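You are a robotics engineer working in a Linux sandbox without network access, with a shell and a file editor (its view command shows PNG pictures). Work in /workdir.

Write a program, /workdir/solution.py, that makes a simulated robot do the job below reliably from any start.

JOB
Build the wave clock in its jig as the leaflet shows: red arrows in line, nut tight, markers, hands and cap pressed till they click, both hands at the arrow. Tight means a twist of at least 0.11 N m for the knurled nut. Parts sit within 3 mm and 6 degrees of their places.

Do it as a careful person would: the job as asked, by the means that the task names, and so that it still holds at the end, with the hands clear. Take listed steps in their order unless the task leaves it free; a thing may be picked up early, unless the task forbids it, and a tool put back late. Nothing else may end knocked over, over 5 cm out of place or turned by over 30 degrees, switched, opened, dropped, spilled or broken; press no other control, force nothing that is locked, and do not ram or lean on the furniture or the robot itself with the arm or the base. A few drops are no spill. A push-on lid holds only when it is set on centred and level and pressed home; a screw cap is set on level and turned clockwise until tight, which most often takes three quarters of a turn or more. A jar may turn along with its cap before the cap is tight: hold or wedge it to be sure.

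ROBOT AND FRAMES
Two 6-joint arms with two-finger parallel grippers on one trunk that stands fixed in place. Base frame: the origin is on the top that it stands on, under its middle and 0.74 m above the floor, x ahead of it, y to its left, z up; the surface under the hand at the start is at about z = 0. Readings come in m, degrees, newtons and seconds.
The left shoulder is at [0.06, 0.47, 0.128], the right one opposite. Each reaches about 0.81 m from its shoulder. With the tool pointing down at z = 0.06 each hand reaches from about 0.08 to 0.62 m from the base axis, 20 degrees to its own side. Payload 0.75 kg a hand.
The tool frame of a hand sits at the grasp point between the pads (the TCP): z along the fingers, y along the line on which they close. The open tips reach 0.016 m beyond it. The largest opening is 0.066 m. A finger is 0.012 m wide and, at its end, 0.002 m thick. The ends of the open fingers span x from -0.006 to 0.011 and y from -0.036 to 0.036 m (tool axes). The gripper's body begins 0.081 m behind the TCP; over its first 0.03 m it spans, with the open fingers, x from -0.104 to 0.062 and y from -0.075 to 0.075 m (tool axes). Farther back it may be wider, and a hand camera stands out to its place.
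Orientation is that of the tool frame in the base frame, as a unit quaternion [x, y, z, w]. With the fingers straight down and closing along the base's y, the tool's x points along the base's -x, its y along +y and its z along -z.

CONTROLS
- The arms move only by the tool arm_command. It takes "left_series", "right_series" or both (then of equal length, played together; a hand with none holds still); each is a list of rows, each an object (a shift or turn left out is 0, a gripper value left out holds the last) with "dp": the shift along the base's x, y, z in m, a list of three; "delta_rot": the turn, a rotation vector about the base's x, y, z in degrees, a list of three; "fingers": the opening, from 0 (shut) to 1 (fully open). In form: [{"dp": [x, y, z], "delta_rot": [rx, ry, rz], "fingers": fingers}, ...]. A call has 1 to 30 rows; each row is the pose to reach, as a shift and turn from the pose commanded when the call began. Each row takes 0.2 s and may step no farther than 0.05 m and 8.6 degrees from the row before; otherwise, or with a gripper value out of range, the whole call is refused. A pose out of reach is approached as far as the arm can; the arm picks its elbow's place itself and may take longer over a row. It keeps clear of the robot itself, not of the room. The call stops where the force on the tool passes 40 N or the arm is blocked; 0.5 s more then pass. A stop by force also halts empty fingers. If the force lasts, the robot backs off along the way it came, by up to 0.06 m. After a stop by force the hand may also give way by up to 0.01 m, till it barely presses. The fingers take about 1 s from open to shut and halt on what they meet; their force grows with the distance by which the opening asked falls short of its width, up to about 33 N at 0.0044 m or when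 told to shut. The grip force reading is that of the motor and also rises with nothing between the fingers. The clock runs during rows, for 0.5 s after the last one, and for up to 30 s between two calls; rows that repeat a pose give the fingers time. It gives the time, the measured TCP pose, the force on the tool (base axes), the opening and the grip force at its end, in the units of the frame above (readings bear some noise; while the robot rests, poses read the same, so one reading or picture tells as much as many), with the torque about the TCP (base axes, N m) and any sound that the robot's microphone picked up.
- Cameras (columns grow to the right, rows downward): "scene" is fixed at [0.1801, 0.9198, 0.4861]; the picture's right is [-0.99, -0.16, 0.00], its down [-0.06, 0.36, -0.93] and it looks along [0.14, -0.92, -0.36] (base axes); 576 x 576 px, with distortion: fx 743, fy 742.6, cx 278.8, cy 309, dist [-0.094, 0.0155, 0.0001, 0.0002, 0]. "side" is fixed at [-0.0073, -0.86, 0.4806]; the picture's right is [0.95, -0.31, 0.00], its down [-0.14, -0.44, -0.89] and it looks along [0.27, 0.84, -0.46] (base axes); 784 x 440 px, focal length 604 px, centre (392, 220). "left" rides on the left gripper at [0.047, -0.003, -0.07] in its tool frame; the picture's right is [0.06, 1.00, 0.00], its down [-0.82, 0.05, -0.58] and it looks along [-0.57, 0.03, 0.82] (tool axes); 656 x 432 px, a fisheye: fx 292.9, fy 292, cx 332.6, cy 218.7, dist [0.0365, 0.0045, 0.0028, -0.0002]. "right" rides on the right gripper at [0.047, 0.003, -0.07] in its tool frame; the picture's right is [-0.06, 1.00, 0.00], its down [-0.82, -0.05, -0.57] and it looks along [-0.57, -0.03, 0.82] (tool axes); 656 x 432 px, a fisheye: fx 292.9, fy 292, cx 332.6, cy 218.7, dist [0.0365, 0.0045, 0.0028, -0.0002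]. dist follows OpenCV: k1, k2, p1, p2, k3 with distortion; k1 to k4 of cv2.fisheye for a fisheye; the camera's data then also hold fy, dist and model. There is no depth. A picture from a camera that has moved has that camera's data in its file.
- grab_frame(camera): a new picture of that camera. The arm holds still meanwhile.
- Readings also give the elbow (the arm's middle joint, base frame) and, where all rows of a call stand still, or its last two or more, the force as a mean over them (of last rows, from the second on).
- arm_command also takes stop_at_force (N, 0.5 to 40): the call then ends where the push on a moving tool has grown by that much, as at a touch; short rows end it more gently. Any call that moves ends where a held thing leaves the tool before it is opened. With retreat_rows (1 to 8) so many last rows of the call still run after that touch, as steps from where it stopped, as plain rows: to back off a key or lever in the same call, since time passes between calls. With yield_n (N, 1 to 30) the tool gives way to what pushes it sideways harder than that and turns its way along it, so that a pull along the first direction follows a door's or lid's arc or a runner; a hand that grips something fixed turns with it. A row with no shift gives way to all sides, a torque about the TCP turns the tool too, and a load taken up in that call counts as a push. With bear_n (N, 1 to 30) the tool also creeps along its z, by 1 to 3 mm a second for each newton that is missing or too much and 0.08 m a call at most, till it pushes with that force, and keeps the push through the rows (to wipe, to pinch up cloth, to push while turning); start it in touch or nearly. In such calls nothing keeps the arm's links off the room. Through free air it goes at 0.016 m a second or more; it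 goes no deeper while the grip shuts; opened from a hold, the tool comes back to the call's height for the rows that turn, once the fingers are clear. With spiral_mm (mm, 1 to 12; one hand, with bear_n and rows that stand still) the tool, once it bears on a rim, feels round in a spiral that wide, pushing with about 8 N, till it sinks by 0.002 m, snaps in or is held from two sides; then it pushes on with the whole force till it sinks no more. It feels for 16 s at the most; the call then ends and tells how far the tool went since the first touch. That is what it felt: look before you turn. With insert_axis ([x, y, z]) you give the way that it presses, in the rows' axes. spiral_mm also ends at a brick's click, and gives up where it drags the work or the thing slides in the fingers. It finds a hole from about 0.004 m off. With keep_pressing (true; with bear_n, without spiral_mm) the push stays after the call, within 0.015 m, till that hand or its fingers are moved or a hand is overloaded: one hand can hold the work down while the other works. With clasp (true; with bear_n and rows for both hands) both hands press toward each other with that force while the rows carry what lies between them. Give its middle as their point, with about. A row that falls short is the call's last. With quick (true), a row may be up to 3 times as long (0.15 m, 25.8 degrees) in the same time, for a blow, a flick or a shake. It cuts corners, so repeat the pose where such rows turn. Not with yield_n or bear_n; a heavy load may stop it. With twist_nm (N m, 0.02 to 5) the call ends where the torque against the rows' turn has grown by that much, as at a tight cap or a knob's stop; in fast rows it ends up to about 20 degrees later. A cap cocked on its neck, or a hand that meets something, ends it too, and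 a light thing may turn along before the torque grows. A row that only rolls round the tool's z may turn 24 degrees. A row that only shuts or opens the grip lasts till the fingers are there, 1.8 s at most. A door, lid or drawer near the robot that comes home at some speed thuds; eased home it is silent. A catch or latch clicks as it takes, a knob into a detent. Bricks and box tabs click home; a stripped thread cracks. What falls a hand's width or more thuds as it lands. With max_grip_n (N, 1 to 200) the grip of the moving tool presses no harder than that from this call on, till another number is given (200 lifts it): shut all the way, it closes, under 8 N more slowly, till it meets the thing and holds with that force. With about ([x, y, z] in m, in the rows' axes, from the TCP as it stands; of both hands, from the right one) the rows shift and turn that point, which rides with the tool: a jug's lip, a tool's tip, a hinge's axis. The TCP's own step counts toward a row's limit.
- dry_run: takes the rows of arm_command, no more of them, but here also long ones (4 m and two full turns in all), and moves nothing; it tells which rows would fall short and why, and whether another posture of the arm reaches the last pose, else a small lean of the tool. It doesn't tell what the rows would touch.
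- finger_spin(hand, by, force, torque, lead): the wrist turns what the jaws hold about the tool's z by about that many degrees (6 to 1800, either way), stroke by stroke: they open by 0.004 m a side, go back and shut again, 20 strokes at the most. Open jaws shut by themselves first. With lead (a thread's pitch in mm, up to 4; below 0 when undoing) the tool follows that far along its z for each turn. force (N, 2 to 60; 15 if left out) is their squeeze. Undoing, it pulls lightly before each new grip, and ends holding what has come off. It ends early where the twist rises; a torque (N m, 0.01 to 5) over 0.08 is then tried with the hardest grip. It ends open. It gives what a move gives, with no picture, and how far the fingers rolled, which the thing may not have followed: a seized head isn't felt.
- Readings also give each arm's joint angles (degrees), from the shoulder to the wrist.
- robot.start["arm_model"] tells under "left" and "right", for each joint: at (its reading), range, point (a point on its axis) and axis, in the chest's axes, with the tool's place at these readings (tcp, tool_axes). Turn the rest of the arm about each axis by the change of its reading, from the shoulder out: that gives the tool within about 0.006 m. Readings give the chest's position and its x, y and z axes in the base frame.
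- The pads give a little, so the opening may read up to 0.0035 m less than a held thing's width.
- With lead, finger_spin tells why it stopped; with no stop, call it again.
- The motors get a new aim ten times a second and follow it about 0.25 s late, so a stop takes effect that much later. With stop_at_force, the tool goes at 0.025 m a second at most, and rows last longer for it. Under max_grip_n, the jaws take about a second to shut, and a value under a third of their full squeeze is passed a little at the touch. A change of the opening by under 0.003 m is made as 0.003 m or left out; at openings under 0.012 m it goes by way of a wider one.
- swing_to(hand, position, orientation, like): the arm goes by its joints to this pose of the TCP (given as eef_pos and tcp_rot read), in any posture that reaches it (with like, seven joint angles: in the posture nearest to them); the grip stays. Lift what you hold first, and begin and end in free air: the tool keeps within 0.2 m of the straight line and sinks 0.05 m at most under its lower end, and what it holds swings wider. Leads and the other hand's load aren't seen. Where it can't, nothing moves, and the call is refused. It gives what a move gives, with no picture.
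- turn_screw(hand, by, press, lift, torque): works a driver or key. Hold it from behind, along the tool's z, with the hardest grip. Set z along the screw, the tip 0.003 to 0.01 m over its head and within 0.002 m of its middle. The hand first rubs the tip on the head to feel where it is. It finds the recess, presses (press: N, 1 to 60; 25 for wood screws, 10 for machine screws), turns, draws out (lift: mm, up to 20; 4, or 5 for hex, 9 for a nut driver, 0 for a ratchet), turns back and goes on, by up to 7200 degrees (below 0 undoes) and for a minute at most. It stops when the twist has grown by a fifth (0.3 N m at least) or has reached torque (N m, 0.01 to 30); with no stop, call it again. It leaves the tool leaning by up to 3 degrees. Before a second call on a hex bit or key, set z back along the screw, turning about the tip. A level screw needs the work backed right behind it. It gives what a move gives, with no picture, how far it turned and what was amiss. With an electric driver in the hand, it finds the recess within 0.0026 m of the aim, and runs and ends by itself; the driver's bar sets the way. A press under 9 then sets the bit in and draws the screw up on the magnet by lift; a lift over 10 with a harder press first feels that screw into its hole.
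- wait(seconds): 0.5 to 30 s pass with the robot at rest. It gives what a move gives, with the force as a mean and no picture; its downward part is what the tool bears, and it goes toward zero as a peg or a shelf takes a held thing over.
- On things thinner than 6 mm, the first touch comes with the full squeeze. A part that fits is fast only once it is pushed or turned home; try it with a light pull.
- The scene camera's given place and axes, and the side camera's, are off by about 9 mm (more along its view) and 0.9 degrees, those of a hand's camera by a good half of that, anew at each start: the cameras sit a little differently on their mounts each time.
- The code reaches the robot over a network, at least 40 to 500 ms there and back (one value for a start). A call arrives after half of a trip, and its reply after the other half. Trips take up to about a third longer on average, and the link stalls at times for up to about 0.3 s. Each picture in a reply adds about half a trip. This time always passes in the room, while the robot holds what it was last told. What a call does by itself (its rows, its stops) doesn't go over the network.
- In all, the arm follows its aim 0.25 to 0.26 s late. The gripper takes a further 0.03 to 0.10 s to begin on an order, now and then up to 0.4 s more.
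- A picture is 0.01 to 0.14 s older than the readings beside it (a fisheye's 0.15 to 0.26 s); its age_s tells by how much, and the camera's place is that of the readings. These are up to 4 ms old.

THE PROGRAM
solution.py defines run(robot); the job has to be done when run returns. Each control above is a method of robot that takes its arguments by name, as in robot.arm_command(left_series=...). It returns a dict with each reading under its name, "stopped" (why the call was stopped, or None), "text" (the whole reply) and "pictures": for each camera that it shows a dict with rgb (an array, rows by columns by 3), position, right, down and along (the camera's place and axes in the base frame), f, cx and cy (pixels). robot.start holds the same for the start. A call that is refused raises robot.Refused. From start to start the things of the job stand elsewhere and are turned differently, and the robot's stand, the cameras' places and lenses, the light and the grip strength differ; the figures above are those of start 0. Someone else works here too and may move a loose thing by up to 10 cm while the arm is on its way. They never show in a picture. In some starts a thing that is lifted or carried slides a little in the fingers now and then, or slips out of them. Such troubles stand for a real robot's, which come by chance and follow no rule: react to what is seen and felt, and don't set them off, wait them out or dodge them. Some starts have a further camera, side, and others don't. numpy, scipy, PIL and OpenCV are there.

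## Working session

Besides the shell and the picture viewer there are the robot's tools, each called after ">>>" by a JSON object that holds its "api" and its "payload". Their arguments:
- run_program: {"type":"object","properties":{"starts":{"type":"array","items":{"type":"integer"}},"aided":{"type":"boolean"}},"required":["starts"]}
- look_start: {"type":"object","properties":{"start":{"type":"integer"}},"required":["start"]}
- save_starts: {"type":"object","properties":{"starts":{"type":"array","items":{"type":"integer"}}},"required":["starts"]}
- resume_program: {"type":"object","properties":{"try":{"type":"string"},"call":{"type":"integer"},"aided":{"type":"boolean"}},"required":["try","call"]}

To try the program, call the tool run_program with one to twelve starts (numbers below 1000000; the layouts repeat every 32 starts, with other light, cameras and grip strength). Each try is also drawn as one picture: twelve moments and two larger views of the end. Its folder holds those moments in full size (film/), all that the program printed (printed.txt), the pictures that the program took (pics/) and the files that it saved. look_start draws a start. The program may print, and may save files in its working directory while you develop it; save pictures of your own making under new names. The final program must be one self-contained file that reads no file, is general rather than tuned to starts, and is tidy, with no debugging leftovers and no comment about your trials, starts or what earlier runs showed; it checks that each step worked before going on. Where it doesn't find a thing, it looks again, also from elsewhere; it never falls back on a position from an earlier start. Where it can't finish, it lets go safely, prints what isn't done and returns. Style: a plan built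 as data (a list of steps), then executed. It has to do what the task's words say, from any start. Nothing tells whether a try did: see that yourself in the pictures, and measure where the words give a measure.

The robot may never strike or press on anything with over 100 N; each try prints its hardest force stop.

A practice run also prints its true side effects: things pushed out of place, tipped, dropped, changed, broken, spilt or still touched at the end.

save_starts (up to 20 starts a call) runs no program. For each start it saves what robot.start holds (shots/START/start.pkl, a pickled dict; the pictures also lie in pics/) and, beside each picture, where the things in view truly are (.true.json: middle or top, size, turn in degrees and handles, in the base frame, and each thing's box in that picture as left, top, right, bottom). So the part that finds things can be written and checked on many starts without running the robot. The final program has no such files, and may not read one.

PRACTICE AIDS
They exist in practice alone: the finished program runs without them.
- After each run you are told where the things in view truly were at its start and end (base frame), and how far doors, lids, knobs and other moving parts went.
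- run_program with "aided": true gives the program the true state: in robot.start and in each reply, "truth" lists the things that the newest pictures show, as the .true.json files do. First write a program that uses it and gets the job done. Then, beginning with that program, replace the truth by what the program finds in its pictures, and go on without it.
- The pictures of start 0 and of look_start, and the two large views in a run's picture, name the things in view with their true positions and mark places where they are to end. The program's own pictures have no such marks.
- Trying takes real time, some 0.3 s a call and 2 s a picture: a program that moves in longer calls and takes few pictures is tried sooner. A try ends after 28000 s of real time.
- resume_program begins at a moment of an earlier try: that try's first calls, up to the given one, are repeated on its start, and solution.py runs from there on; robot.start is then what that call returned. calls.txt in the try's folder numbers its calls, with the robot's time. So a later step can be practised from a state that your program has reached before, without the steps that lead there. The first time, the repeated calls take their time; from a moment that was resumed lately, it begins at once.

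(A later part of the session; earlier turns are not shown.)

```bash
cd /workdir; cat src/a_geometry.py src/b_camera.py src/c_calibration.py
```

```text
"""Builds the wave clock in its jig.

The hand cameras first calibrate both arms on the jig, the trays and the dial. The leaflet's steps
are then drawn up as a list and carried out one by one, each checked by sight before the next.
Lengths are in metres and angles in degrees unless a name or a comment says otherwise.
"""
import itertools
import re
from contextlib import contextmanager, suppress
from dataclasses import dataclass
from functools import partial

import cv2
import numpy as np
from scipy import ndimage
from scipy.spatial.transform import Rotation

# ---------------------------------------------------------------- geometry

MM = 0.001
X, Y, Z = np.eye(3)
DOWN = np.diag([-1.0, 1.0, -1.0])


def turn(vector):
    """Rotation matrix of a rotation vector."""
    return cv2.Rodrigues(np.radians(np.asarray(vector, float)))[0]


def turn_of(matrix):
    """Rotation vector of a rotation matrix."""
    return Rotation.from_matrix(matrix).as_rotvec(degrees=True)


def norm(v):
    return np.linalg.norm(v, axis=-1)


def unit(v):
    v = np.asarray(v, float)
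    return v / (norm(v)[..., None] + 1e-12)


def wrap(angle, period=360.0):
    return (angle + period / 2) % period - period / 2


def bearing(v):
    return float(np.degrees(np.arctan2(v[1], v[0])))


def heading(angle):
    a = np.radians(angle)
    return np.stack([np.cos(a), np.sin(a), np.zeros_like(a)], -1)


def angle_between(a, b):
    return float(np.degrees(np.arccos(np.clip(unit(a) @ unit(b), -1, 1))))


def attitude(yaw, pitch=0.0, roll=0.0):
    """Tool axes: fingers down, swung forward by pitch towards the bearing yaw, rolled about themselves."""
    return turn(Z * yaw) @ turn(-Y * pitch) @ DOWN @ turn(Z * roll)


class Pose:
    """A rigid placement: origin p and axes R."""

    def __init__(self, p=(0, 0, 0), R=np.eye(3)):
        self.p, self.R = np.array(p, float), np.array(R, float)

    def __matmul__(self, other):
        return Pose(self.p + self.R @ other.p, self.R @ other.R)

    def __call__(self, points):
        return np.asarray(points, float) @ self.R.T + self.p

    def inverse(self):
        return Pose(-self.R.T @ self.p, self.R.T)

    def shifted(self, by):
        return Pose(self.p + by, self.R)

    def turned(self, vector, about=None):
        about, R = self.p if about is None else about, turn(vector)
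        return Pose(about + R @ (self.p - about), R @ self.R)

    def towards(self, other, part):
        return Pose(self.p + (other.p - self.p) * part, turn(turn_of(other.R @ self.R.T) * part) @ self.R)

    @property
    def yaw(self):
        return bearing(self.R[:, 0])

    @property
    def tilt(self):
        return angle_between(self.R[:, 2], Z)


def level(p, yaw=0.0):
    return Pose(p, turn(Z * yaw))


# ---------------------------------------------------------------- the arms' linkage

SIDES = ('left', 'right')
SENSE = {'left': -1.0, 'right': 1.0}
SHOULDER = {'left': np.array([0.06, 0.47, 0.128]), 'right': np.array([0.06, -0.47, 0.128])}
LINKS = np.array([[0, 0, 0], [0.06, 0, 0.3], [0, 0, 0.3], [0, 0, 0], [0, 0, 0], [0, 0, 0.2]])


def forward(side, q, base=None):
    """The tool's pose at joint angles q, with a point on each joint's axis and that axis."""
    base = base or Pose(SHOULDER[side])
    p, R, points, axes = base.p, base.R, [], []
    for axis, angle, link in zip((Z * SENSE[side], Y, Y, Z * SENSE[side], Y, Z * SENSE[side]), q, LINKS):
        points.append(p)
        axes.append(R @ axis)
        R = R @ turn(axis * angle)
        p = p + R @ link
    return Pose(p, R), np.array(points), np.array(axes)


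def inverse(side, tool, base=None, wrist_down=True):
    """Joint angles for a tool pose (elbow up, wrist bent down or up), or None beyond the arm's length."""
    tool = (base or Pose(SHOULDER[side])).inverse() @ tool
    wrist = tool.p - LINKS[5, 2] * tool.R[:, 2]
    upper, fore, crook = norm(LINKS[1]), norm(LINKS[2]), np.arctan2(LINKS[1, 0], LINKS[1, 2])
    cosine = (wrist @ wrist - upper ** 2 - fore ** 2) / (2 * upper * fore)
    if abs(cosine) >= 1:
        return None
    bend = np.arccos(cosine)
    lean = np.arctan2(norm(wrist[:2]), wrist[2]) - np.arctan2(fore * np.sin(bend), upper + fore * cosine)
    q = np.degrees([np.arctan2(wrist[1], wrist[0]), lean - crook, bend + crook])
    M = (turn(Z * q[0]) @ turn(Y * (q[1] + q[2]))).T @ tool.R
    hand = np.degrees([np.arctan2(M[1, 2], M[0, 2]), np.arccos(np.clip(M[2, 2], -1, 1)), np.arctan2(M[2, 1], -M[2, 0])])
    if not wrist_down:
        hand = wrap(hand * [1, -1, 1] + [180, 0, 180])
    return np.r_[q, hand] * [SENSE[side], 1, 1, SENSE[side], 1, SENSE[side]]


def slides(directions):
    """Twists (motion of the origin, turn in radians) per millimetre along these directions."""
    return np.c_[directions * MM, np.zeros_like(directions)]


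def hinges(points, axes):
    """Twists per degree about these axes."""
    return np.radians(np.c_[np.cross(points, axes), axes])


# ---------------------------------------------------------------- pictures

LINEAR = ((np.arange(256) / 255.0) ** 2.2).astype(np.float32)


def camera_mount(side):
    """Where a hand camera is meant to sit in its tool's frame."""
    s = -SENSE[side]
    axes = np.array([[0.0603 * s, 0.9982, 0], [-0.8164, 0.0494 * s, -0.5755], [-0.5744, 0.0346 * s, 0.8179]])
    return Pose([0.0474, -0.0029 * s, -0.0703], Rotation.from_matrix(axes.T).as_matrix())


MOUNT = {side: camera_mount(side) for side in SIDES}


class Camera:
    """A fisheye camera at a pose."""

    def __init__(self, pose, focal, centre, dist):
        self.pose, self.p, self.focal, self.centre, self.dist = pose, pose.p, focal, centre, dist

    def at(self, pose):
        return Camera(pose, self.focal, self.centre, self.dist)

    def stretch(self, theta):
        t, k = theta * theta, self.dist
        return 1 + t * (k[0] + t * (k[1] + t * (k[2] + t * k[3])))

    def project(self, points):
        v = (points - self.p) @ self.pose.R
        r = np.hypot(v[..., 0], v[..., 1]) + 1e-12
        theta = np.minimum(np.arctan2(r, v[..., 2]), 1.7)
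        return v[..., :2] * (theta * self.stretch(theta) / r)[..., None] * self.focal + self.centre

    def rays(self, pixels):
        v = (np.asarray(pixels, float) - self.centre) / self.focal
        theta = bent = norm(v) + 1e-12
        for _ in range(6):
            theta = bent / self.stretch(theta)
        return np.concatenate([v * (np.sin(theta) / bent)[..., None], np.cos(theta)[..., None]], -1) @ self.pose.R.T

    def on_level(self, pixels, z):
        rays = self.rays(pixels)
        return self.p + rays * ((z - self.p[2]) / np.minimum(rays[..., 2:], -1e-3))

    def slope(self, points, normals):
        """How many pixels the points' images move along the normals, per metre along x, y and z."""
        moved = self.project(points[:, None] + 1e-5 * np.eye(3)) - self.project(points)[:, None]
        return (moved * normals[:, None]).sum(-1) / 1e-5


def sample(image, pixels):
    """Bilinear values of an image at an array of pixel positions; 0 outside it."""
    shape = pixels.shape[:-1]
    count = int(np.prod(shape))
    grid = np.zeros((count // 512 + 1, 512, 2), np.float32)
    grid.reshape(-1, 2)[:count] = pixels.reshape(-1, 2)
    values = cv2.remap(image, grid, None, cv2.INTER_LINEAR)
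    return values.reshape(-1, *image.shape[2:])[:count].reshape(shape + image.shape[2:])


@dataclass
class Outline:
    """Points on a thing's edges, each with the edge's direction and a direction out of the thing."""
    points: np.ndarray
    along: np.ndarray
    out: np.ndarray

    def __add__(self, other):
        return Outline(*(np.vstack(pair) for pair in zip(vars(self).values(), vars(other).values())))

    def __getitem__(self, keep):
        return Outline(self.points[keep], self.along[keep], self.out[keep])

    def placed(self, pose):
        return Outline(pose(self.points), self.along @ pose.R.T, self.out @ pose.R.T)

    def flipped(self):
        return Outline(self.points, self.along, -self.out)

    def facing(self, eye):
        """The cosine between each point's way out and its way to the eye."""
        return (unit(eye - self.points) * self.out).sum(1)

    def seen_by(self, camera):
        """The points' pixels and the outward normals in the picture."""
        pixels = camera.project(self.points)
        tangent = unit(camera.project(self.points + 1e-5 * self.along) - pixels)
        normal = tangent[:, ::-1] * [1, -1]
        outward = ((camera.project(self.points + 1e-5 * self.out) - pixels) * normal).sum(1)
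        return pixels, normal * np.where(outward < 0, -1, 1)[:, None]


def joined(outlines):
    return sum(outlines, Outline(*np.zeros((3, 0, 3))))


def circle(centre, radius, count):
    out = heading(np.arange(count) * 360.0 / count)
    return Outline(np.asarray(centre, float) + radius * out, np.cross(Z, out), out)


def line(a, b, out, count, margin=0.06):
    a, b = np.asarray(a, float), np.asarray(b, float)
    points = a + np.outer(np.linspace(margin, 1 - margin, count), b - a)
    return Outline(points, np.tile(unit(b - a), (count, 1)), np.tile(unit(out), (count, 1)))


def polygon(corners, z, spacing, closed=True):
    """The edges between corners that run anticlockwise on the level z."""
    corners = [np.array([x, y, z]) for x, y in corners]
    pairs = zip(corners, corners[1:] + corners[:1] * closed)
    return joined(line(a, b, np.cross(b - a, Z), max(2, int(norm(b - a) / spacing))) for a, b in pairs)


def rectangle(length, width):
    return [(length / 2, -width / 2), (length / 2, width / 2), (-length / 2, width / 2), (-length / 2, -width / 2)]


def strongest_rise(image, pixels, normals, reach):
    """Offset along each normal, within reach pixels, where the image rises (a colour image: changes) most; and by how much."""
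    steps = np.arange(-np.ceil(reach) - 4, np.ceil(reach) + 4.1, 0.5)
    grid = pixels[:, None] + normals[:, None] * steps[:, None]
    aside = (normals[:, ::-1] * [1, -1])[:, None]
    profile = sum(sample(image, grid + aside * k) for k in (-1, 0, 1)) / 3
    rise = ndimage.gaussian_filter1d(profile, 1.6, axis=1, order=1) * 2
    rise = norm(rise) if image.ndim == 3 else rise
    best = np.where(np.abs(steps) <= reach, rise * (1 - 0.4 * (steps / reach) ** 2), -np.inf).argmax(1)
    rows = np.arange(len(best))
    best += np.argmax([rise[rows, best + k] for k in (-1, 0, 1)], axis=0) - 1
    a, b, c = (rise[rows, best + k] for k in (-1, 0, 1))
    offset = steps[best] + 0.25 * np.clip((a - c) / np.minimum(a - 2 * b + c, -1e-9), -1, 1)
    return offset, np.where((b >= a) & (b >= c), b, 0)


# Edges of a finger, in millimetres from its pad's plane (tool axes): across the tip, up the far side, up the back.
FINGER_EDGES = np.array([[[8.6, 0, 15.6], [-1.4, -0.1, 15.6]], [[-1.35, -0.15, 15.6], [-10.8, 2.5, -10.4]], [[8.5, 1.95, 15.6], [13.8, 13.15, -10.4]]])
FINGER_HULL = np.array([[8.6, 0, 15.6], [-1.4, -0.1, 15.6], [8.5, 1.95, 15.6], [-1.4, 1.95, 15.6], [-10.8, 2.5, -10.4], [13.8, 13.2, -10.4],
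                        [-28, 7, -58], [36, 7, -58], [24, 25, -38], [36, 30, -58], [-28, 30, -58]])


def finger_points(points, width, sign):
    return (points * MM + Y * width / 2) * [1, sign, 1]


def finger_outline(width):
    """The fingers' visible edges in the tool's frame."""
    parts = []
    for sign in (1, -1):
        for (a, b), out, count, margin in zip(finger_points(FINGER_EDGES, width, sign), (Z, -Y * sign, Y * sign), (6, 14, 12), (0.22, 0.1, 0.12)):
            parts.append(line(a, b, out, count, margin))
    return joined(parts)


class Picture:
    """A hand camera's picture with the joint angles it was taken at, and its colours sorted."""

    def __init__(self, side, data, width, cal, wrist_down=True):
        self.side, self.width, self.rgb, self.cal = side, width, data['rgb'], cal
        axes = Rotation.from_matrix(np.array([data['right'], data['down'], data['along']]).T).as_matrix()
        self.q = inverse(side, Pose(data['position'], axes) @ MOUNT[side].inverse(), None, wrist_down)
        self.lens = Camera(MOUNT[side], np.array([data['f'], data['fy']]), np.array([data['cx'], data['cy']]) - 0.5, data['dist'])
        self.sightings, self.equations, self.layers = {}, None, {}

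    def layer(self, name):
        if name not in self.layers:
            self.layers[name] = getattr(self, 'make_' + name)()
        return self.layers[name]

    def make_colour(self):
        """Linear colours, scaled so that the green bench has the same colour in every light."""
        colour = LINEAR[self.rgb]
        coarse = cv2.resize(colour, None, fx=0.25, fy=0.25, interpolation=cv2.INTER_AREA).reshape(-1, 3)
        bench = coarse[(coarse[:, 0] < 0.7 * coarse[:, 1]) & (coarse[:, 2] < 0.85 * coarse[:, 1]) & (coarse[:, 1] > 0.03)]
        if len(bench) < 200:
            return colour
        cast = np.median(bench / bench[:, 1:2], axis=0)
        gain = (np.array([0.43, 1, 0.55]) / cast) ** 0.6 * 0.2 / np.percentile(bench[:, 1], 65)
        return colour * gain.astype(np.float32)

    def make_smooth(self):
        return cv2.GaussianBlur(self.layer('colour'), (0, 0), 1.0)

    def make_light(self):
        return self.layer('colour').mean(2)

    def make_shade(self):
        return np.sqrt(self.layer('light'))

    def make_tint(self):
        """Colours in which a change of hue counts for more than a change of brightness."""
        root = np.sqrt(self.layer('colour') + 0.002)
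        return root - 0.7 * root.mean(2, keepdims=True)

    def make_warmth(self):
        return self.layer('colour')[..., 0] - 0.8 * self.layer('colour')[..., 1]

    def make_hue(self):
        """Logarithms of red over green and of blue over green."""
        logs = np.log(self.layer('smooth') + 0.003)
        return np.dstack([logs[..., 0] - logs[..., 1], logs[..., 2] - logs[..., 1]])

    def make_bench(self):
        red, blue = self.layer('hue').transpose(2, 0, 1)
        return ((red < -0.3) & (blue < -0.15)).astype(np.float32)

    def make_wood(self):
        red, blue = self.layer('hue').transpose(2, 0, 1)
        return ((red > 0.05) & (blue < -0.5) & (red < 1.3)).astype(np.float32)

    def make_black(self):
        red, blue = self.layer('hue').transpose(2, 0, 1)
        return ((self.layer('smooth').mean(2) < 0.05) & (red > -0.3) & (red < 0.45) & (blue > -0.55) & (blue < 0.5)).astype(np.float32)

    def make_gold(self):
        red, blue = self.layer('hue').transpose(2, 0, 1)
        gleam = (red > -0.25) & (blue < -0.4) & (red + 0.25 * blue < -0.17)
        return np.maximum((blue < -1.95) & (red < 1.1), 0.7 * gleam).astype(np.float32)

    def make_steel(self):
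        red, blue = self.layer('hue').transpose(2, 0, 1)
        return ((self.layer('smooth').mean(2) > 0.04) & (red > -0.25) & (red < 0.3) & (blue > -0.5) & (blue < 0.3)).astype(np.float32)

    def make_red(self):
        red, blue = self.layer('hue').transpose(2, 0, 1)
        return ((red > 1.2) & (red - blue > 1.2) & (blue > -0.9)).astype(np.float32)

    def make_clear(self):
        """1 where neither the fingers nor the lens's rim hide the view."""
        clear = np.zeros(self.rgb.shape[:2], np.uint8)
        cv2.circle(clear, tuple(self.lens.centre.astype(int).tolist()), 322, 1, -1)
        clear[:3], clear[-3:], clear[:, :3], clear[:, -3:] = 0, 0, 0, 0
        for sign in (1, -1):
            corners = finger_points(FINGER_HULL, self.width, sign)
            chords = corners[:, None, None] + (corners - corners[:, None])[:, :, None] * np.linspace(0, 1, 12)[:, None]
            cv2.polylines(clear, self.lens.at(self.cal.mount(self.side)).project(chords).reshape(-1, 12, 2).round().astype(np.int32), False, 0, 5)
        count, labels, stats, _ = cv2.connectedComponentsWithStats(clear, connectivity=4)
        return (labels == 1 + stats[1:, cv2.CC_STAT_AREA].argmax()).astype(np.float32)

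    def forget(self):
        self.layers = {}


# ---------------------------------------------------------------- calibration

@dataclass
class Edges:
    """Points on a thing's edges (in its own frame), where a picture shows them, and how many were looked for."""
    points: np.ndarray
    pixels: np.ndarray
    normals: np.ndarray
    sought: int
    scatter: float


class Calibration:
    """One least-squares estimate of both arms' errors and of the landmarks' places. Its unknowns are in mm and degrees."""
    SHAKE = np.array([0.12, 0.12, 0.12, 0.04, 0.04, 0.04])

    def __init__(self):
        self.x, self.sigma, self.covariance = np.zeros(0), np.zeros(0), np.zeros((0, 0))
        self.blocks, self.homes, self.shapes, self.pictures = {}, {}, {}, []
        for side in SIDES:
            self.add_block(side + ' arm', [7, 7, 2, 0.5, 0.5, 1, 0.7, 0.7, 2.5, 2.5, 2.5])
            self.add_block(side + ' mount', [3.5, 3.5, 3.5, 0.4, 0.4, 0.4])
            self.add_block(side + ' lens', [0.15, 0.4, 0.4])

    def add_block(self, name, sigma):
        self.blocks[name] = np.arange(len(sigma)) + len(self.x)
        self.x, self.sigma = np.r_[self.x, np.zeros(len(sigma))], np.r_[self.sigma, sigma]
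        self.covariance = np.pad(self.covariance, (0, len(sigma))) + np.diag(np.r_[0 * self.x[:-len(sigma)], np.square(sigma)])

    def add_landmark(self, name, shape, home):
        """Enters a thing that stands level, at a known height, somewhere near its home pose."""
        self.homes[name], self.shapes[name] = home, shape
        self.add_block(name, [30, 30, 0.01, 0.002, 0.002, 8])

    def landmark(self, name):
        x = self.x[self.blocks[name]]
        return self.homes[name].turned(x[3:]).shifted(x[:3] * MM)

    def base(self, side):
        x = self.x[self.blocks[side + ' arm']]
        return Pose(SHOULDER[side] + x[:3] * MM, turn([x[3], x[4], 0]))

    def zeros(self, side):
        return self.x[self.blocks[side + ' arm']][5:]

    def mount(self, side):
        x = self.x[self.blocks[side + ' mount']]
        return MOUNT[side].turned(x[3:]).shifted(x[:3] * MM)

    def tool(self, side, q):
        """Where the tool truly is when the joints read q."""
        return forward(side, q + self.zeros(side), self.base(side))[0]

    def joints(self, side, tool, wrist_down=True):
        """What the joints read when the tool truly has this pose."""
        q = inverse(side, tool, self.base(side), wrist_down)
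        return None if q is None else q - self.zeros(side)

    def camera(self, picture):
        x, lens = self.x[self.blocks[picture.side + ' lens']], picture.lens
        pose = self.tool(picture.side, picture.q) @ self.mount(picture.side)
        return Camera(pose, lens.focal * (1 + x[0] / 100), lens.centre + x[1:], lens.dist)

    def place(self, picture, landmark):
        return self.tool(picture.side, picture.q) if landmark == 'fingers' else self.landmark(landmark)

    def shape(self, picture, landmark):
        return partial(finger_shape, picture.width) if landmark == 'fingers' else self.shapes[landmark]

    def linearise(self, picture, landmark, edges):
        """Residuals in pixels, their derivatives by all unknowns, and by a shake of the hand."""
        side, camera, place = picture.side, self.camera(picture), self.place(picture, landmark)
        tool, points, axes = forward(side, picture.q + self.zeros(side), self.base(side))
        world = place(edges.points)
        pixels, slope = camera.project(world), camera.slope(world, edges.normals)
        wrench = np.c_[slope, np.cross(world, slope)]
        J, shake = np.zeros((len(world), len(self.x))), np.zeros((len(world), 6))
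        J[:, self.blocks[side + ' mount']] = -wrench @ np.vstack([slides(tool.R.T), hinges(camera.p, tool.R.T)]).T
        J[:, self.blocks[side + ' lens']] = np.c_[((pixels - camera.centre) * edges.normals).sum(1) / 100, edges.normals]
        if landmark != 'fingers':
            J[:, self.blocks[side + ' arm']] = -wrench @ np.vstack([slides(np.eye(3)), hinges(points[0], np.eye(3)[:2]), hinges(points, axes)]).T
            J[:, self.blocks[landmark]] = wrench @ np.vstack([slides(np.eye(3)), hinges(place.p, np.eye(3))]).T
            shake = wrench @ np.vstack([slides(np.eye(3)), hinges(camera.p, np.eye(3))]).T * self.SHAKE
        return ((pixels - edges.pixels) * edges.normals).sum(1), J, shake

    def spread(self, picture, landmark):
        """The present uncertainty, in pixels, of where a picture shows a landmark's edges."""
        place, camera = self.place(picture, landmark), self.camera(picture)
        outline = joined(outline for outline, _ in shown_sets(self.shape(picture, landmark), place, picture, camera))
        if len(outline.points) < 8:
            return 0.0
        J = self.linearise(picture, landmark, Edges(outline.points, *outline.placed(place).seen_by(camera), 0, 1))[1]
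        return float(np.sqrt(np.percentile(((J @ self.covariance) * J).sum(1), 90)))

    def set_up(self, picture):
        """A picture's share of the normal equations, with outliers weighed down and the shake eliminated."""
        parts = [np.column_stack(self.linearise(picture, name, edges)) / edges.scatter for name, edges in picture.sightings.items() if len(edges.points)]
        if not parts:
            picture.equations = None
            return
        rows = np.vstack(parts)
        rows /= np.sqrt(1 + (rows[:, :1] / 1.5) ** 2)
        used = np.flatnonzero(np.abs(rows[:, 1:-6]).max(0))
        main, shake = np.c_[rows[:, 0], rows[:, 1 + used]], rows[:, -6:]
        mixed = shake.T @ main
        normal = main.T @ main - mixed.T @ np.linalg.solve(shake.T @ shake + np.eye(6), mixed)
        picture.equations = used, normal[1:, 1:], normal[1:, 1:] @ self.x[used] - normal[1:, 0]

    def solve(self, pictures, rounds=2):
        for _ in range(rounds):
            for picture in pictures:
                self.set_up(picture)
            A, b = np.diag(self.sigma ** -2.0), np.zeros(len(self.x))
            for used, share, pull in (p.equations for p in self.pictures if p.equations):
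                A[np.ix_(used, used)] += share
                b[used] += pull
            self.covariance = np.linalg.inv(A)
            self.x = self.covariance @ b

    def absorb(self, picture, landmarks, reach=None):
        """Finds the landmarks' edges in a picture, searching ever more narrowly, and takes them into the estimate."""
        if picture not in self.pictures:
            self.pictures.append(picture)
        reach = float(np.clip(reach or 3 * max(self.spread(picture, name) for name in landmarks), 4, 40))
        while True:
            for name in landmarks:
                picture.sightings[name] = shape_edges(self.shape(picture, name), self.place(picture, name), picture, self.camera(picture), max(reach, 2))
            self.solve([picture])
            if reach < 2:
                return
            reach *= 0.6

    def agreement(self, landmark, pictures):
        """How many of a landmark's edge points the pictures show where the estimate puts them, and how many were looked for."""
        sightings = [(p, p.sightings[landmark]) for p in pictures if landmark in p.sightings]
        agreeing = sum(int((np.abs(self.linearise(p, landmark, edges)[0]) < 0.8).sum()) for p, edges in sightings if len(edges.points))
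        return agreeing, sum(edges.sought for _, edges in sightings)
```

```bash
cd /workdir; cat src/d_landmarks.py src/e_arm.py src/f_parts.py src/g_room.py
```

```text
# ---------------------------------------------------------------- the jig, the trays and the dial

JIG_RADIUS, JIG_FLOOR, TAB_END, TAB_HALF = 0.1147, 0.006, 0.1497, 0.0247
POCKET_INNER, POCKET_OUTER, POCKET_FLOOR, POCKET_TOP = 0.0288, 0.035, 0.030, 0.036
POSTS, POST_TOP = 0.1 * heading(-15.0 + 60 * np.arange(6)), 0.049
BOARDS = {'rack': (0.1596, 0.1196, 0.012), 'tray': (0.2494, 0.0994, 0.008)}
RACK_HOLES = np.array([[x, y, 0.012] for x in (-0.06, -0.02, 0.02, 0.06) for y in (-0.04, 0, 0.04)])
BARS = [([x, -0.025, 0], 0.008, 0.034) for x in (-0.09, -0.03, 0.03)] + [([x, 0.025, 0], 0.07, 0.008) for x in (-0.075, 0.05)]
BAR_TOP, LEAFLET_LENGTH = 0.016, 0.42
DIAL_RADIUS, DIAL_THICKNESS, HOLE_RING, STAND_HEIGHT = 0.110, 0.006, 0.09625, 0.040
HOURS = range(1, 13)


def dial_hole(hour):
    """An hour's hole in the dial's frame, whose origin is the middle of the face and whose x is the arrow."""
    return HOLE_RING * heading(-30.0 * hour)


def hole_radius(hour):
    return 0.00325 if hour % 3 else 0.00425


# A shape gives a thing's edges as seen from an eye (both in its own frame), each with the sort of step it shows.

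def finger_shape(width, eye):
    return [(finger_outline(width), 'dark')]


def dial_shape(eye, hours=HOURS, centre=True):
    rim = circle([0, 0, 0], DIAL_RADIUS, 120)
    holes = [circle(dial_hole(hour), hole_radius(hour), 12) for hour in hours] + [circle([0, 0, 0], 0.00433, 12)] * centre
    return [(rim[rim.facing(eye) < 0], 'rim'), (joined(holes), 'hole')]


def slab_shape(top, thickness, eye):
    side_seen = top.facing(eye) * thickness / norm(top.points - eye)
    return [(top[side_seen <= 0.001], 'board'), (top[side_seen > 0.001], 'crease')]


def board_shape(name, eye):
    length, breadth, thickness = BOARDS[name]
    return slab_shape(polygon(rectangle(length, breadth), thickness, 0.006), thickness, eye)


def jig_shape(eye, turned=True, pocket=True):
    """The jig's base; with turned also its tab, and with pocket the walls that take the movement."""
    top, walls = circle([0, 0, JIG_FLOOR], JIG_RADIUS, 120), []
    if turned:
        tab = [(JIG_RADIUS, -TAB_HALF), (TAB_END, -TAB_HALF), (TAB_END, TAB_HALF), (JIG_RADIUS, TAB_HALF)]
        top = top[top.points[:, 0] < JIG_RADIUS * 0.965] + polygon(tab, JIG_FLOOR, 0.006, False)
    if turned and pocket:
        outer, inner = (polygon([(w, 0.014), (w, w), (-w, w), (-w, -w), (w, -w), (w, -0.014)], POCKET_TOP, 0.006, False) for w in (POCKET_OUTER, POCKET_INNER))
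        walls = outer + inner.flipped()
        walls = [(walls[walls.facing(eye) < 0], 'wall')]
    return slab_shape(top, JIG_FLOOR, eye) + walls


def shown_sets(shape, place, picture, camera):
    for outline, sort in shape(place.inverse()(camera.p)):
        points = place(outline.points)
        shown = (sample(picture.layer('clear'), camera.project(points)) > 0.99) & (norm(points - camera.p) < 0.55)
        yield (outline if sort == 'dark' else outline[shown]), sort


def shape_edges(shape, place, picture, camera, reach):
    """Looks for a shape's edges within reach pixels of where they are expected."""
    light, bench, wood, clear = (picture.layer(name) for name in ('light', 'bench', 'wood', 'clear'))
    coarse, found, shown = reach > 5, [(np.zeros((0, 3)), np.zeros((0, 2)), np.zeros((0, 2)))], 0
    for outline, sort in shown_sets(shape, place, picture, camera):
        if len(outline.points) == 0 or (coarse and sort in ('hole', 'wall')):
            continue
        pixels, normals = outline.placed(place).seen_by(camera)
        if sort in ('board', 'crease'):
            image, least = (bench - wood, 0.1) if coarse else (-picture.layer('warmth'), 0.01)
        elif sort == 'rim':
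            image, least = (bench + wood, 0.1) if coarse else (-light, 0.015)
        else:
            image, least = (picture.layer('shade'), 0.02) if coarse else (light, 0.008)
        offset, rise = strongest_rise(image, pixels, normals, reach)
        pixels = pixels + normals * offset[:, None]
        inner, outer = pixels - 3.5 * normals, pixels + 3.5 * normals
        good = rise > least
        if sort == 'dark':
            good &= sample(light, inner) < 0.3 * sample(light, outer)
        else:
            good &= np.minimum(sample(clear, inner), sample(clear, outer)) > 0.99
        if sort == 'board' or (sort == 'crease' and coarse):
            good &= np.minimum(sample(wood, inner), sample(bench, outer)) > 0.5
        elif sort == 'crease':
            good &= np.minimum(sample(wood, inner), sample(wood, pixels + 3 * normals)) > 0.5
        elif sort == 'rim':
            good &= sample(wood, inner) < 0.5
        elif sort == 'hole':
            good &= sample(light, pixels - 2 * normals) < 0.6 * sample(light, outer)
        found.append((outline.points[good], pixels[good], normals[good]))
        shown += len(good)
    return Edges(*map(np.concatenate, zip(*found)), shown, max(0.4, reach / 5))


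def top_view(cal, pictures, image_of, z, step=0.004):
    """The mean of a layer over pictures, laid out on the level z; with the places of its cells."""
    cells = np.stack(np.meshgrid(np.arange(-0.1, 0.8, step), np.arange(-0.6, 0.6, step), [z], indexing='ij'), -1)[:, :, 0]
    total, count = np.zeros(cells.shape[:2], np.float32), np.zeros(cells.shape[:2], np.float32)
    for picture in pictures:
        camera = cal.camera(picture)
        pixels = camera.project(cells)
        clear = sample(picture.layer('clear'), pixels) * (unit(camera.p - cells)[..., 2] > 0.5)
        total += clear * sample(image_of(picture), pixels)
        count += clear
    return total / np.maximum(count, 1), cells


def spot_landmark(cal, pictures, name, allowed):
    """The rough pose at which a landmark best fits the pictures, among the cells that are allowed; and how well, from 0 to 1."""
    grid = np.stack(np.meshgrid(*[np.arange(-56, 57) * 0.004] * 2, [0], indexing='ij'), -1)[:, :, 0]
    if name in ('dial', 'leaflet'):
        view, cells = top_view(cal, pictures, lambda p: (1 - p.layer('wood')) * (p.layer('light') > 0.04) - 2 * p.layer('bench'), STAND_HEIGHT * (name == 'dial'))
    else:
        view, cells = top_view(cal, pictures, lambda p: p.layer('wood') - p.layer('bench'), 0.01)
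    best = (-1, None)
    for yaw in {'dial': [0], 'jig': [0], 'leaflet': range(-24, 25, 3)}.get(name, range(-134, -45, 4)):
        x, y, _ = level([0, 0, 0], yaw).inverse()(grid).transpose(2, 0, 1)
        if name in BOARDS:
            outside = np.maximum(np.abs(x) - BOARDS[name][0] / 2, np.abs(y) - BOARDS[name][1] / 2)
        elif name == 'leaflet':
            outside = np.where(x < 0.03, np.maximum(-x, np.abs(y) - LEAFLET_LENGTH / 2), 1)
        else:
            outside = np.hypot(x, y) - (DIAL_RADIUS if name == 'dial' else JIG_RADIUS)
        inner, ring = outside < 0, (outside > 0) & (outside < 0.016)
        score = cv2.filter2D(view, -1, (inner / inner.sum() - 0.7 * ring / ring.sum()).astype(np.float32), borderType=cv2.BORDER_CONSTANT) / 1.7
        at = np.unravel_index(np.where(allowed(cells), score, -9).argmax(), score.shape)
        if score[at] > best[0]:
            best = score[at], level(cells[at] * [1, 1, 0] + Z * (name == 'dial') * (STAND_HEIGHT + DIAL_THICKNESS), yaw)
    return best[1], best[0]


def spot_arrow(cal, pictures, centre, radius):
    """The bearing, from a centre, of the red arrow that lies about radius away on the centre's level."""
    angles, radii = np.arange(0, 360, 1.0), radius + np.linspace(-0.012, 0.012, 13)
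    cells = centre + heading(angles)[:, None] * radii[:, None]
    votes = np.zeros(len(angles))
    for picture in pictures:
        red, blue = sample(picture.layer('hue'), cal.camera(picture).project(cells)).transpose(2, 0, 1)
        votes += ((red > 1.5) & (red - blue > 1.5)).sum(1)
    votes = ndimage.gaussian_filter1d(votes, 3, mode='wrap')
    return wrap(angles[votes.argmax()]) if votes.max() > 1 else None


# ---------------------------------------------------------------- moving an arm

FULL_OPENING, TIP, PAD_MIDDLE = 0.066, 0.0156, 0.0033
PINCH = np.array([PAD_MIDDLE, 0, TIP])
STIFFNESS = np.array([43, 265, 227, 78, 74, 10.4])
JOINT_RANGE = np.array([[-170, 170], [-95, 68], [20, 172], [-165, 165], [-100, 121], [-168, 168]])


class Setback(Exception):
    """A step did not work out; it may be tried again."""


def in_range(q):
    return q is not None and bool(np.all((q > JOINT_RANGE[:, 0]) & (q < JOINT_RANGE[:, 1]))) and abs(q[4]) > 10


def joint_lag(side, q):
    """How far the joints trail their command: by weight, and by friction in either direction."""
    tool, points, axes = forward(side, q)
    weights = ((1, 0.35 * points[1] + 0.65 * points[2], 7.8), (2, (points[2] + points[3]) / 2, 7.8), (5, tool([0, 0, -0.12]), 7.4))
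    load = sum((np.cross(at - points, -Z * weight) * axes).sum(1) * (np.arange(6) <= last) for last, at, weight in weights)
    return -load * [0, 0.146, 0.146, 0.8, 0.3, 0], np.array([0.1, 0.3, 0.19, 0.15, 0.22, 0.2]) + np.abs(load) * [0, 0.053, 0.05, 0.1, 0, 0]


def eased(count):
    """Fractions of a way that takes about count steps, slow at both ends."""
    speeds = np.ones(1) if count <= 1 else np.r_[0.45, np.ones(int(np.ceil(count - 1))), 0.5, 0.2]
    return np.cumsum(speeds) / speeds.sum()


class Arm:
    """One arm. Its poses are true ones: the calibration and the joints' lag are allowed for."""

    def __init__(self, robot, side, cal, clicks):
        self.robot, self.side, self.cal, self.clicks, self.load = robot, side, cal, clicks, None
        self.read(robot.start)
        self.command = forward(side, self.q)[0].shifted(Z * 0.0053).turned(Y * -0.87)
        self.doubt = 1.0

    def read(self, reply):
        self.reply = reply
        self.width, self.force = reply[self.side + '_grip_width'], np.array(reply[self.side + '_contact_force'])
        told = Pose(reply[self.side + '_eef_pos'], Rotation.from_quat(reply[self.side + '_tcp_rot']).as_matrix())
        q = np.delete(np.array(reply[self.side + '_joint angles'], float), 2)
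        tool, points, axes = forward(self.side, q)
        J = np.vstack([np.eye(6) / 0.04, np.radians(np.cross(axes, tool.p - points)).T / 0.00008, axes.T / 0.04])
        self.q = q + np.linalg.lstsq(J, np.r_[np.zeros(6), (told.p - tool.p) / 0.00008, turn_of(told.R @ tool.R.T) / 0.04], rcond=None)[0]

    @property
    def pose(self):
        return self.cal.tool(self.side, self.q)

    def joints(self, pose):
        return self.cal.joints(self.side, pose, self.q[4] > 0)

    def reaches(self, pose):
        return in_range(self.joints(pose))

    def way(self, start, goal, step=0.036):
        """Poses along the straight line; the wrist turns as its joints allow. None if some are out of reach."""
        first, last = self.joints(start), self.joints(goal)
        if first is None or not in_range(last):
            return None
        swing = np.abs(last - first)[3:].max()
        poses = [start.towards(goal, part) for part in eased(max(norm(goal.p - start.p) / step, norm(turn_of(goal.R @ start.R.T)) / 6.5))]
        if swing > 60 or not all(map(self.reaches, poses[2:])):
            parts = eased(max(norm(goal.p - start.p) / step, swing / 6.5))
            poses = [Pose(start.p + part * (goal.p - start.p), self.cal.tool(self.side, first + part * (last - first)).R) for part in parts]
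        return poses if all(map(self.reaches, poses[2:])) else None

    def within_limits(self, commands):
        """The commands, with more put in wherever a step would be too long for one row."""
        pieces = (int(max(norm(b.p - a.p) / 0.049, norm(turn_of(b.R @ a.R.T)) / 8.4)) + 1 for a, b in zip([self.command] + commands, commands))
        return [a.towards(b, (k + 1) / count) for a, b, count in zip([self.command] + commands, commands, pieces) for k in range(count)]

    def send(self, commands, opening=None, **options):
        rows = [{'dp': (c.p - self.command.p).tolist(), 'delta_rot': turn_of(c.R @ self.command.R.T).tolist()} for c in self.within_limits(commands)]
        if opening is not None:
            rows = [dict(row, fingers=float(np.clip(opening / FULL_OPENING, 0, 1))) for row in rows]
        try:
            reply = self.robot.arm_command(**{self.side + '_series': rows}, **options)
        except self.robot.Refused as refusal:
            raise Setback(f'a move of the {self.side} arm was refused: {refusal}') from refusal
        self.command = commands[-1]
        self.note(reply, 'bear_n' in options)

    def note(self, reply, adrift=False):
        """Takes in a reply. After a call that steered itself, the commanded pose is guessed and then learnt anew."""
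        self.read(reply)
        self.listen(reply)
        self.cut_short = bool(reply['stopped']) or 'out of reach' in reply['text']
        if adrift or self.cut_short:
            self.command, self.doubt = forward(self.side, self.q + joint_lag(self.side, self.q)[0])[0], 1.0

    def listen(self, reply):
        """Notes each snap of a part going home as 1, and each pop of one coming out as -1."""
        self.clicks += [1 if sound == 'snap' else -1 for line in re.findall('heard:.*', reply['text']) for sound in re.findall('snap|pop', line)]

    def commands_for(self, poses):
        """The commands that take the tool through these poses, and the one that then holds it still."""
        commands, before, way = [], self.q, np.zeros(6)
        for pose in poses:
            q = self.joints(pose)
            if q is None:
                raise Setback(f'the {self.side} arm cannot reach {pose.p.round(3)}')
            moving = np.abs(q - before) > [0.025, 0.04, 0.04, 0.08, 0.08, 0.15]
            way, before = np.where(moving, np.sign(q - before), way), np.where(moving, q, before)
            sag, friction = joint_lag(self.side, q)
            commands.append(forward(self.side, q + sag + way * friction)[0])
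        return commands, forward(self.side, q + sag + 0.3 * way * friction)[0]

    def follow(self, poses, opening=None, rest=1, free=True, **options):
        """Moves through the poses. A move through free air also corrects the idea of the commanded pose."""
        commands, holding = self.commands_for(poses)
        commands = self.within_limits(commands + commands[-1:] * 2 + [holding] * rest)
        for k in range(0, len(commands), 30):
            self.send(commands[k:k + 30], opening, **options)
            if self.cut_short:
                return False
        if free:
            miss = forward(self.side, self.q)[0], forward(self.side, self.joints(poses[-1]))[0]
            self.command = self.command.shifted(self.doubt * (miss[0].p - miss[1].p)).turned(self.doubt * turn_of(miss[0].R @ miss[1].R.T))
            self.doubt = max(0.25, self.doubt * 0.6)
        return True

    def go(self, *goals, step=0.036, **options):
        ways = [self.way(a, b, step) for a, b in zip((self.pose,) + goals, goals)]
        if None in ways:
            raise Setback(f'the {self.side} arm has no way to {goals[-1].p.round(3)}')
        if not self.follow(sum(ways, []), **options):
            raise Setback(f'the {self.side} arm was stopped: {self.reply["stopped"] or "out of reach"}')

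    def settle(self, goal, within=0.0006, height=0.0012, tries=6):
        """Corrects until the tool is within a level distance, and a height, of the goal."""
        for _ in range(tries):
            miss = self.pose.p - goal.p
            if norm(miss[:2]) < within and abs(miss[2]) < height:
                return True
            self.go(goal)
        return False

    def yielding(self, pose, force, at):
        """The pose to aim at so that the tool, kept at this pose by what it touches at the point at, exerts the force."""
        q = self.joints(pose)
        if q is None:
            raise Setback(f'the {self.side} arm cannot reach {pose.p.round(3)}')
        tool, points, axes = forward(self.side, q)
        return self.cal.tool(self.side, q + np.degrees((np.cross(tool(at) - points, force) * axes).sum(1) / STIFFNESS))

    def push(self, goal, forces, at):
        """Leans down on what the tool touches with one force after the other, such that it does not slide off the goal."""
        aims = [self.joints(self.yielding(goal, -Z * force, at)) for force in forces]
        self.send([forward(self.side, q + joint_lag(self.side, q)[0])[0] for q in aims])

    @property
    def twist(self):
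        """The torque against a clockwise turn of the downward hand."""
        return self.reply[self.side + '_ft_torque'][2]

    def fingers(self, opening, rows=3, **options):
        self.send([self.command] * rows, opening, **options)

    def look(self):
        reply = self.robot.grab_frame(camera=self.side)
        self.listen(reply)
        return Picture(self.side, reply['pictures'][self.side], self.width, self.cal, self.q[4] > 0)

    def view_of(self, target, distance, pitch=0.0, roll=0.0, yaw=0.0, off=18.0):
        """The tool pose from which the camera sees a target at a distance, off degrees from the fingers' direction."""
        R = attitude(bearing(target - SHOULDER[self.side]) + yaw, pitch, roll)
        return Pose(target - distance * R @ turn(-Y * off) @ Z - R @ MOUNT[self.side].p, R)


# ---------------------------------------------------------------- the parts' shapes

def prism(corners, low, high):
    return np.array([[x, y, z] for z in (low, high) for x, y in corners], float) * MM


def drum(diameter, low, high):
    return prism(heading(np.arange(0, 360, 12.0))[:, :2] * diameter / 2, low, high)


@dataclass(eq=False)
class Kind:
    """A sort of part. Its frame has the origin in the middle of the face it rests on when fitted, and z up its axis.

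    Its shape is a list of convex solids, of which those from the number in_front on show against the earlier ones.
    """
    name: str
    tone: str
    width: float
    height: float
    solids: list
    peg: float = 0.0
    in_front: int = 0

    def middle(self, pose):
        return pose([0, 0, self.height / 2])

    def resting(self, place, R):
        """The pose, with these axes, in which it rests on a surface with its middle over the place."""
        offset = R @ [0, 0, self.height / 2]
        return Pose([*(place - offset)[:2], place[2] - (np.vstack(self.solids) @ R[2]).min()], R)


def round_part(name, tone, width, height, *more, peg=0.0, bevel=0.0):
    body = np.vstack([drum(width, bevel, height - bevel), drum(width - 2 * bevel, 0, height)]) if bevel else drum(width, 0, height)
    return Kind(name, tone, width * MM, height * MM, [body, *more], peg * MM)


def blade(length, widest, half_width):
    return prism([(0, -2.8), (widest, -half_width), (length, 0), (widest, half_width), (0, 2.8)], 0.5, 1.5)


BODY = np.vstack([corner + 2.5 * heading(90 * k - np.arange(0, 91, 30.0))[:, :2] for k, corner in enumerate(rectangle(51, 51))])
SHAFT = Kind('shaft', 'gold', 0.008, 0.0545, [drum(8, 16, 32), drum(5, 32, 41.5), drum(3, 41.5, 49.5), drum(1.6, 49.5, 54.5)])
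MOVEMENT = Kind('clock movement', 'black', 0.056, 0.016, [np.vstack([prism(BODY, 2, 14), prism(0.96 * BODY, 0.3, 15.7)]), prism([(28, -10), (50, -10), (50, 10), (28, 10)], 1, 2), *SHAFT.solids], in_front=2)
RUBBER = round_part('rubber washer', 'black', 24, 3)
BRASS = round_part('brass washer', 'gold', 20, 2)
NUT = round_part('knurled nut', 'steel', 19.5, 6)
LARGE = round_part('large marker', 'gold', 17.5, 10, np.vstack([drum(7.4, -5, 0), drum(5.4, -6, 0)]), peg=6, bevel=0.5)
SMALL = round_part('small marker', 'black', 13.2, 10, np.vstack([drum(5.8, -5, 0), drum(4, -6, 0)]), peg=6, bevel=0.6)
HOUR = round_part('hour hand', 'black', 14, 8, blade(55, 35, 7))
MINUTE = round_part('minute hand', 'black', 14, 8, blade(85, 55, 4.6))
CAP = round_part('red cap', 'red', 12, 8)
KIT = {MOVEMENT: 1, MINUTE: 1, HOUR: 1, RUBBER: 1, BRASS: 1, NUT: 1, CAP: 1, LARGE: 4, SMALL: 8}
POINTED = (MOVEMENT, HOUR, MINUTE)
PUSH_FITS = (LARGE, SMALL, HOUR, MINUTE, CAP)


def silhouette(kind, pose, camera, spacing=2.0):
    """Points (in the part's frame) along the outline of its convex solids, their pixels, outward normals and solids."""
    hulls, found = [], []
    for number, solid in enumerate(kind.solids):
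        pixels = camera.project(pose(solid))
        order = cv2.convexHull(pixels.astype(np.float32), returnPoints=False)[:, 0]
        ring = np.r_[order, order[0]]
        sides = np.diff(pixels[ring], axis=0)
        normals = unit(sides[:, ::-1] * [1, -1])
        normals *= np.sign((normals * (pixels[order] - pixels.mean(0))).sum())
        hulls.append((normals, (normals * pixels[order]).sum(1)))
        way = np.r_[0, np.cumsum(norm(sides))]
        at = (np.arange(int(np.clip(way[-1] / spacing, 8, 160))) + 0.5)
        at *= way[-1] / len(at)
        points = np.column_stack([np.interp(at, way, solid[ring, k]) for k in range(3)])
        found.append((points, normals[np.searchsorted(way, at) - 1], np.full(len(at), number)))
    points, normals, owner = map(np.concatenate, zip(*found))
    pixels, keep = camera.project(pose(points)), np.ones(len(points), bool)
    for number, (outward, limit) in enumerate(hulls):
        keep &= (owner == number) | ((owner >= kind.in_front) & (number < kind.in_front)) | (((pixels + 1.5 * normals) @ outward.T - limit).max(1) > 0.5)
    return points[keep], pixels[keep], normals[keep], owner[keep]


@dataclass
class Fit:
    """A part's pose as pictures show it: its uncertainty (mm, degrees), and how much of the visible outline agrees."""
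    pose: Pose
    sigma: np.ndarray
    support: float
    count: int


def part_edges(kind, pose, picture, camera, reach):
    points, pixels, normals, owner = silhouette(kind, pose, camera)
    shown = sample(picture.layer('clear'), pixels + 2 * normals) > 0.99
    points, pixels, normals, owner = points[shown], pixels[shown], normals[shown], owner[shown]
    dark = (kind.tone == 'black') & ((kind is not MOVEMENT) | (owner == 0))
    offset, good = np.zeros(len(points)), np.zeros(len(points), bool)
    if dark.any():
        offset[dark], rise = strongest_rise(picture.layer('shade' if reach > 2.5 else 'light'), pixels[dark], normals[dark], reach)
        good[dark] = rise > (0.012 if reach > 2.5 else 0.003)
    if not dark.all():
        offset[~dark], rise = strongest_rise(picture.layer('tint'), pixels[~dark], normals[~dark], reach)
        good[~dark] = rise > 0.008
    return Edges(points[good], (pixels + normals * offset[:, None])[good], normals[good], len(points), max(0.5, reach / 3))


def fit_pose(edges_of, start, sigma, views, reach):
    """Fits a thing's edges to (picture, camera) views. sigma: how far (mm, degrees) it may be from the start pose."""
    x, sigma = np.zeros(6), np.asarray(sigma, float)
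    for narrowing in (1, 0.7, 0.45, 0.25, 0, 0):
        pose = start.turned(x[3:]).shifted(x[:3] * MM)
        found = [(camera, edges_of(pose, picture, camera, np.clip(narrowing * reach * camera.focal[0] / norm(camera.p - pose.p), 1.8, 25))) for picture, camera in views]
        for _ in range(3):
            pose, A, b, agree = start.turned(x[3:]).shifted(x[:3] * MM), np.diag(sigma ** -2.0), -x / sigma ** 2, 0
            for camera, edges in found:
                world = pose(edges.points)
                slope = camera.slope(world, edges.normals)
                J = np.c_[slope * MM, np.radians(np.cross(world - pose.p, slope))]
                miss = ((camera.project(world) - edges.pixels) * edges.normals).sum(1)
                weight = 0.3 / (edges.scatter ** 2 + miss ** 2)
                A, b, agree = A + J.T @ (J * weight[:, None]), b - J.T @ (weight * miss), agree + (np.abs(miss) < 0.9).sum()
            x = x + np.linalg.solve(A, b)
    sought = sum(edges.sought for _, edges in found)
    return Fit(start.turned(x[3:]).shifted(x[:3] * MM), np.sqrt(np.diag(np.linalg.inv(A))), agree / max(sought, 1), int(agree))


def fit_part(kind, start, sigma, views, reach=0.004):
    return fit_pose(partial(part_edges, kind), start, sigma, views, reach)


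def fit_shape(shape, start, sigma, views, reach=0.004):
    return fit_pose(partial(shape_edges, shape), start, sigma, views, reach)


# ---------------------------------------------------------------- keeping clear

class Solid:
    """A box or a drum, given by the pose of its foot's middle and its size."""

    def __init__(self, foot, length, breadth, height):
        self.foot, self.round = foot, breadth is None
        self.half = np.array([length, breadth or length, height]) / 2

    def distance(self, points):
        v = np.abs((points - self.foot.p) @ self.foot.R - Z * self.half)
        if self.round:
            v = np.c_[np.hypot(v[:, 0], v[:, 1]), 0 * v[:, 0], v[:, 2]]
        v = v - self.half
        return norm(np.maximum(v, 0)) + np.minimum(v.max(1), 0)


def pillar(foot, diameter, height):
    return Solid(Pose(foot), diameter, None, height)


def lattice(low, high, spacing):
    """Points on the edges and faces of a box given in millimetres."""
    ticks = [np.linspace(a, b, int(np.ceil((b - a) / spacing)) + 1) for a, b in zip(low, high)]
    points = np.stack(np.meshgrid(*ticks), -1).reshape(-1, 3)
    return points[((points == low) | (points == high)).any(1)]


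# Cross-sections of a finger in millimetres: z, then its x range and its y range from the pad's plane.
FINGER_SECTIONS = np.array([[-78, -28, 38, 7, 30], [-58, -28, 38, 7, 30], [-38, -21, 26, 4, 25], [-10.4, -10.8, 13.8, 0, 13.2], [15.6, -1.4, 8.6, 0, 2]])
FINGER_SKIN = np.vstack([lattice([x0, y0, z], [x1, y1, z], 4 + (16 - z) / 5) for z in (15.6, 12, 8, 3, -3, -10, -18, -27, -38, -50, -64)
                         for x0, x1, y0, y1 in [[np.interp(z, FINGER_SECTIONS[:, 0], column) for column in FINGER_SECTIONS.T[1:]]]])
HAND_SKIN = MM * np.vstack([lattice([-20, -75, -105], [30, 75, -78], 18), lattice([-115, -22, -145], [-20, 22, -93], 24), lattice([30, -18, -98], [62, 18, -72], 18)])
TRUNK = [pillar([0, 0, 0], 0.11, 0.07), Solid(Pose([0, 0, 0], turn(-Y * 8)), 0.075, None, 0.9)]
PEDESTALS = [pillar(SHOULDER[side] * [1, 1, 0], diameter, height) for side in SIDES for diameter, height in ((0.21, 0.03), (0.16, 0.16))]


def hand_points(opening):
    return np.vstack([finger_points(FINGER_SKIN, opening, 1), finger_points(FINGER_SKIN, opening, -1), HAND_SKIN])


def limb_balls(cal, side, q):
    """Centres and radii of balls that cover an arm from above its shoulder to its hand."""
    tool, points, _ = forward(side, q + cal.zeros(side), cal.base(side))
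    stretches = ((points[1], points[2], np.linspace(0.6, 1, 4)), (points[2], points[3], np.linspace(0.1, 1, 9)), (points[3], tool.p, np.linspace(0.15, 0.4, 3)))
    centres = np.vstack([a + np.outer(parts, b - a) for a, b, parts in stretches])
    return centres, np.full(len(centres), 0.042)


def gap(solids, points, radii=0.0):
    """The least distance from points, or balls, to the solids."""
    middle = points.mean(0)
    reach, least = norm(points - middle).max() + np.max(radii), 1.0
    for distance, solid in sorted(((solid.distance(middle[None])[0], solid) for solid in solids), key=lambda pair: pair[0]):
        if distance - reach < least:
            least = min(least, (solid.distance(points) - radii).min())
    return least
```

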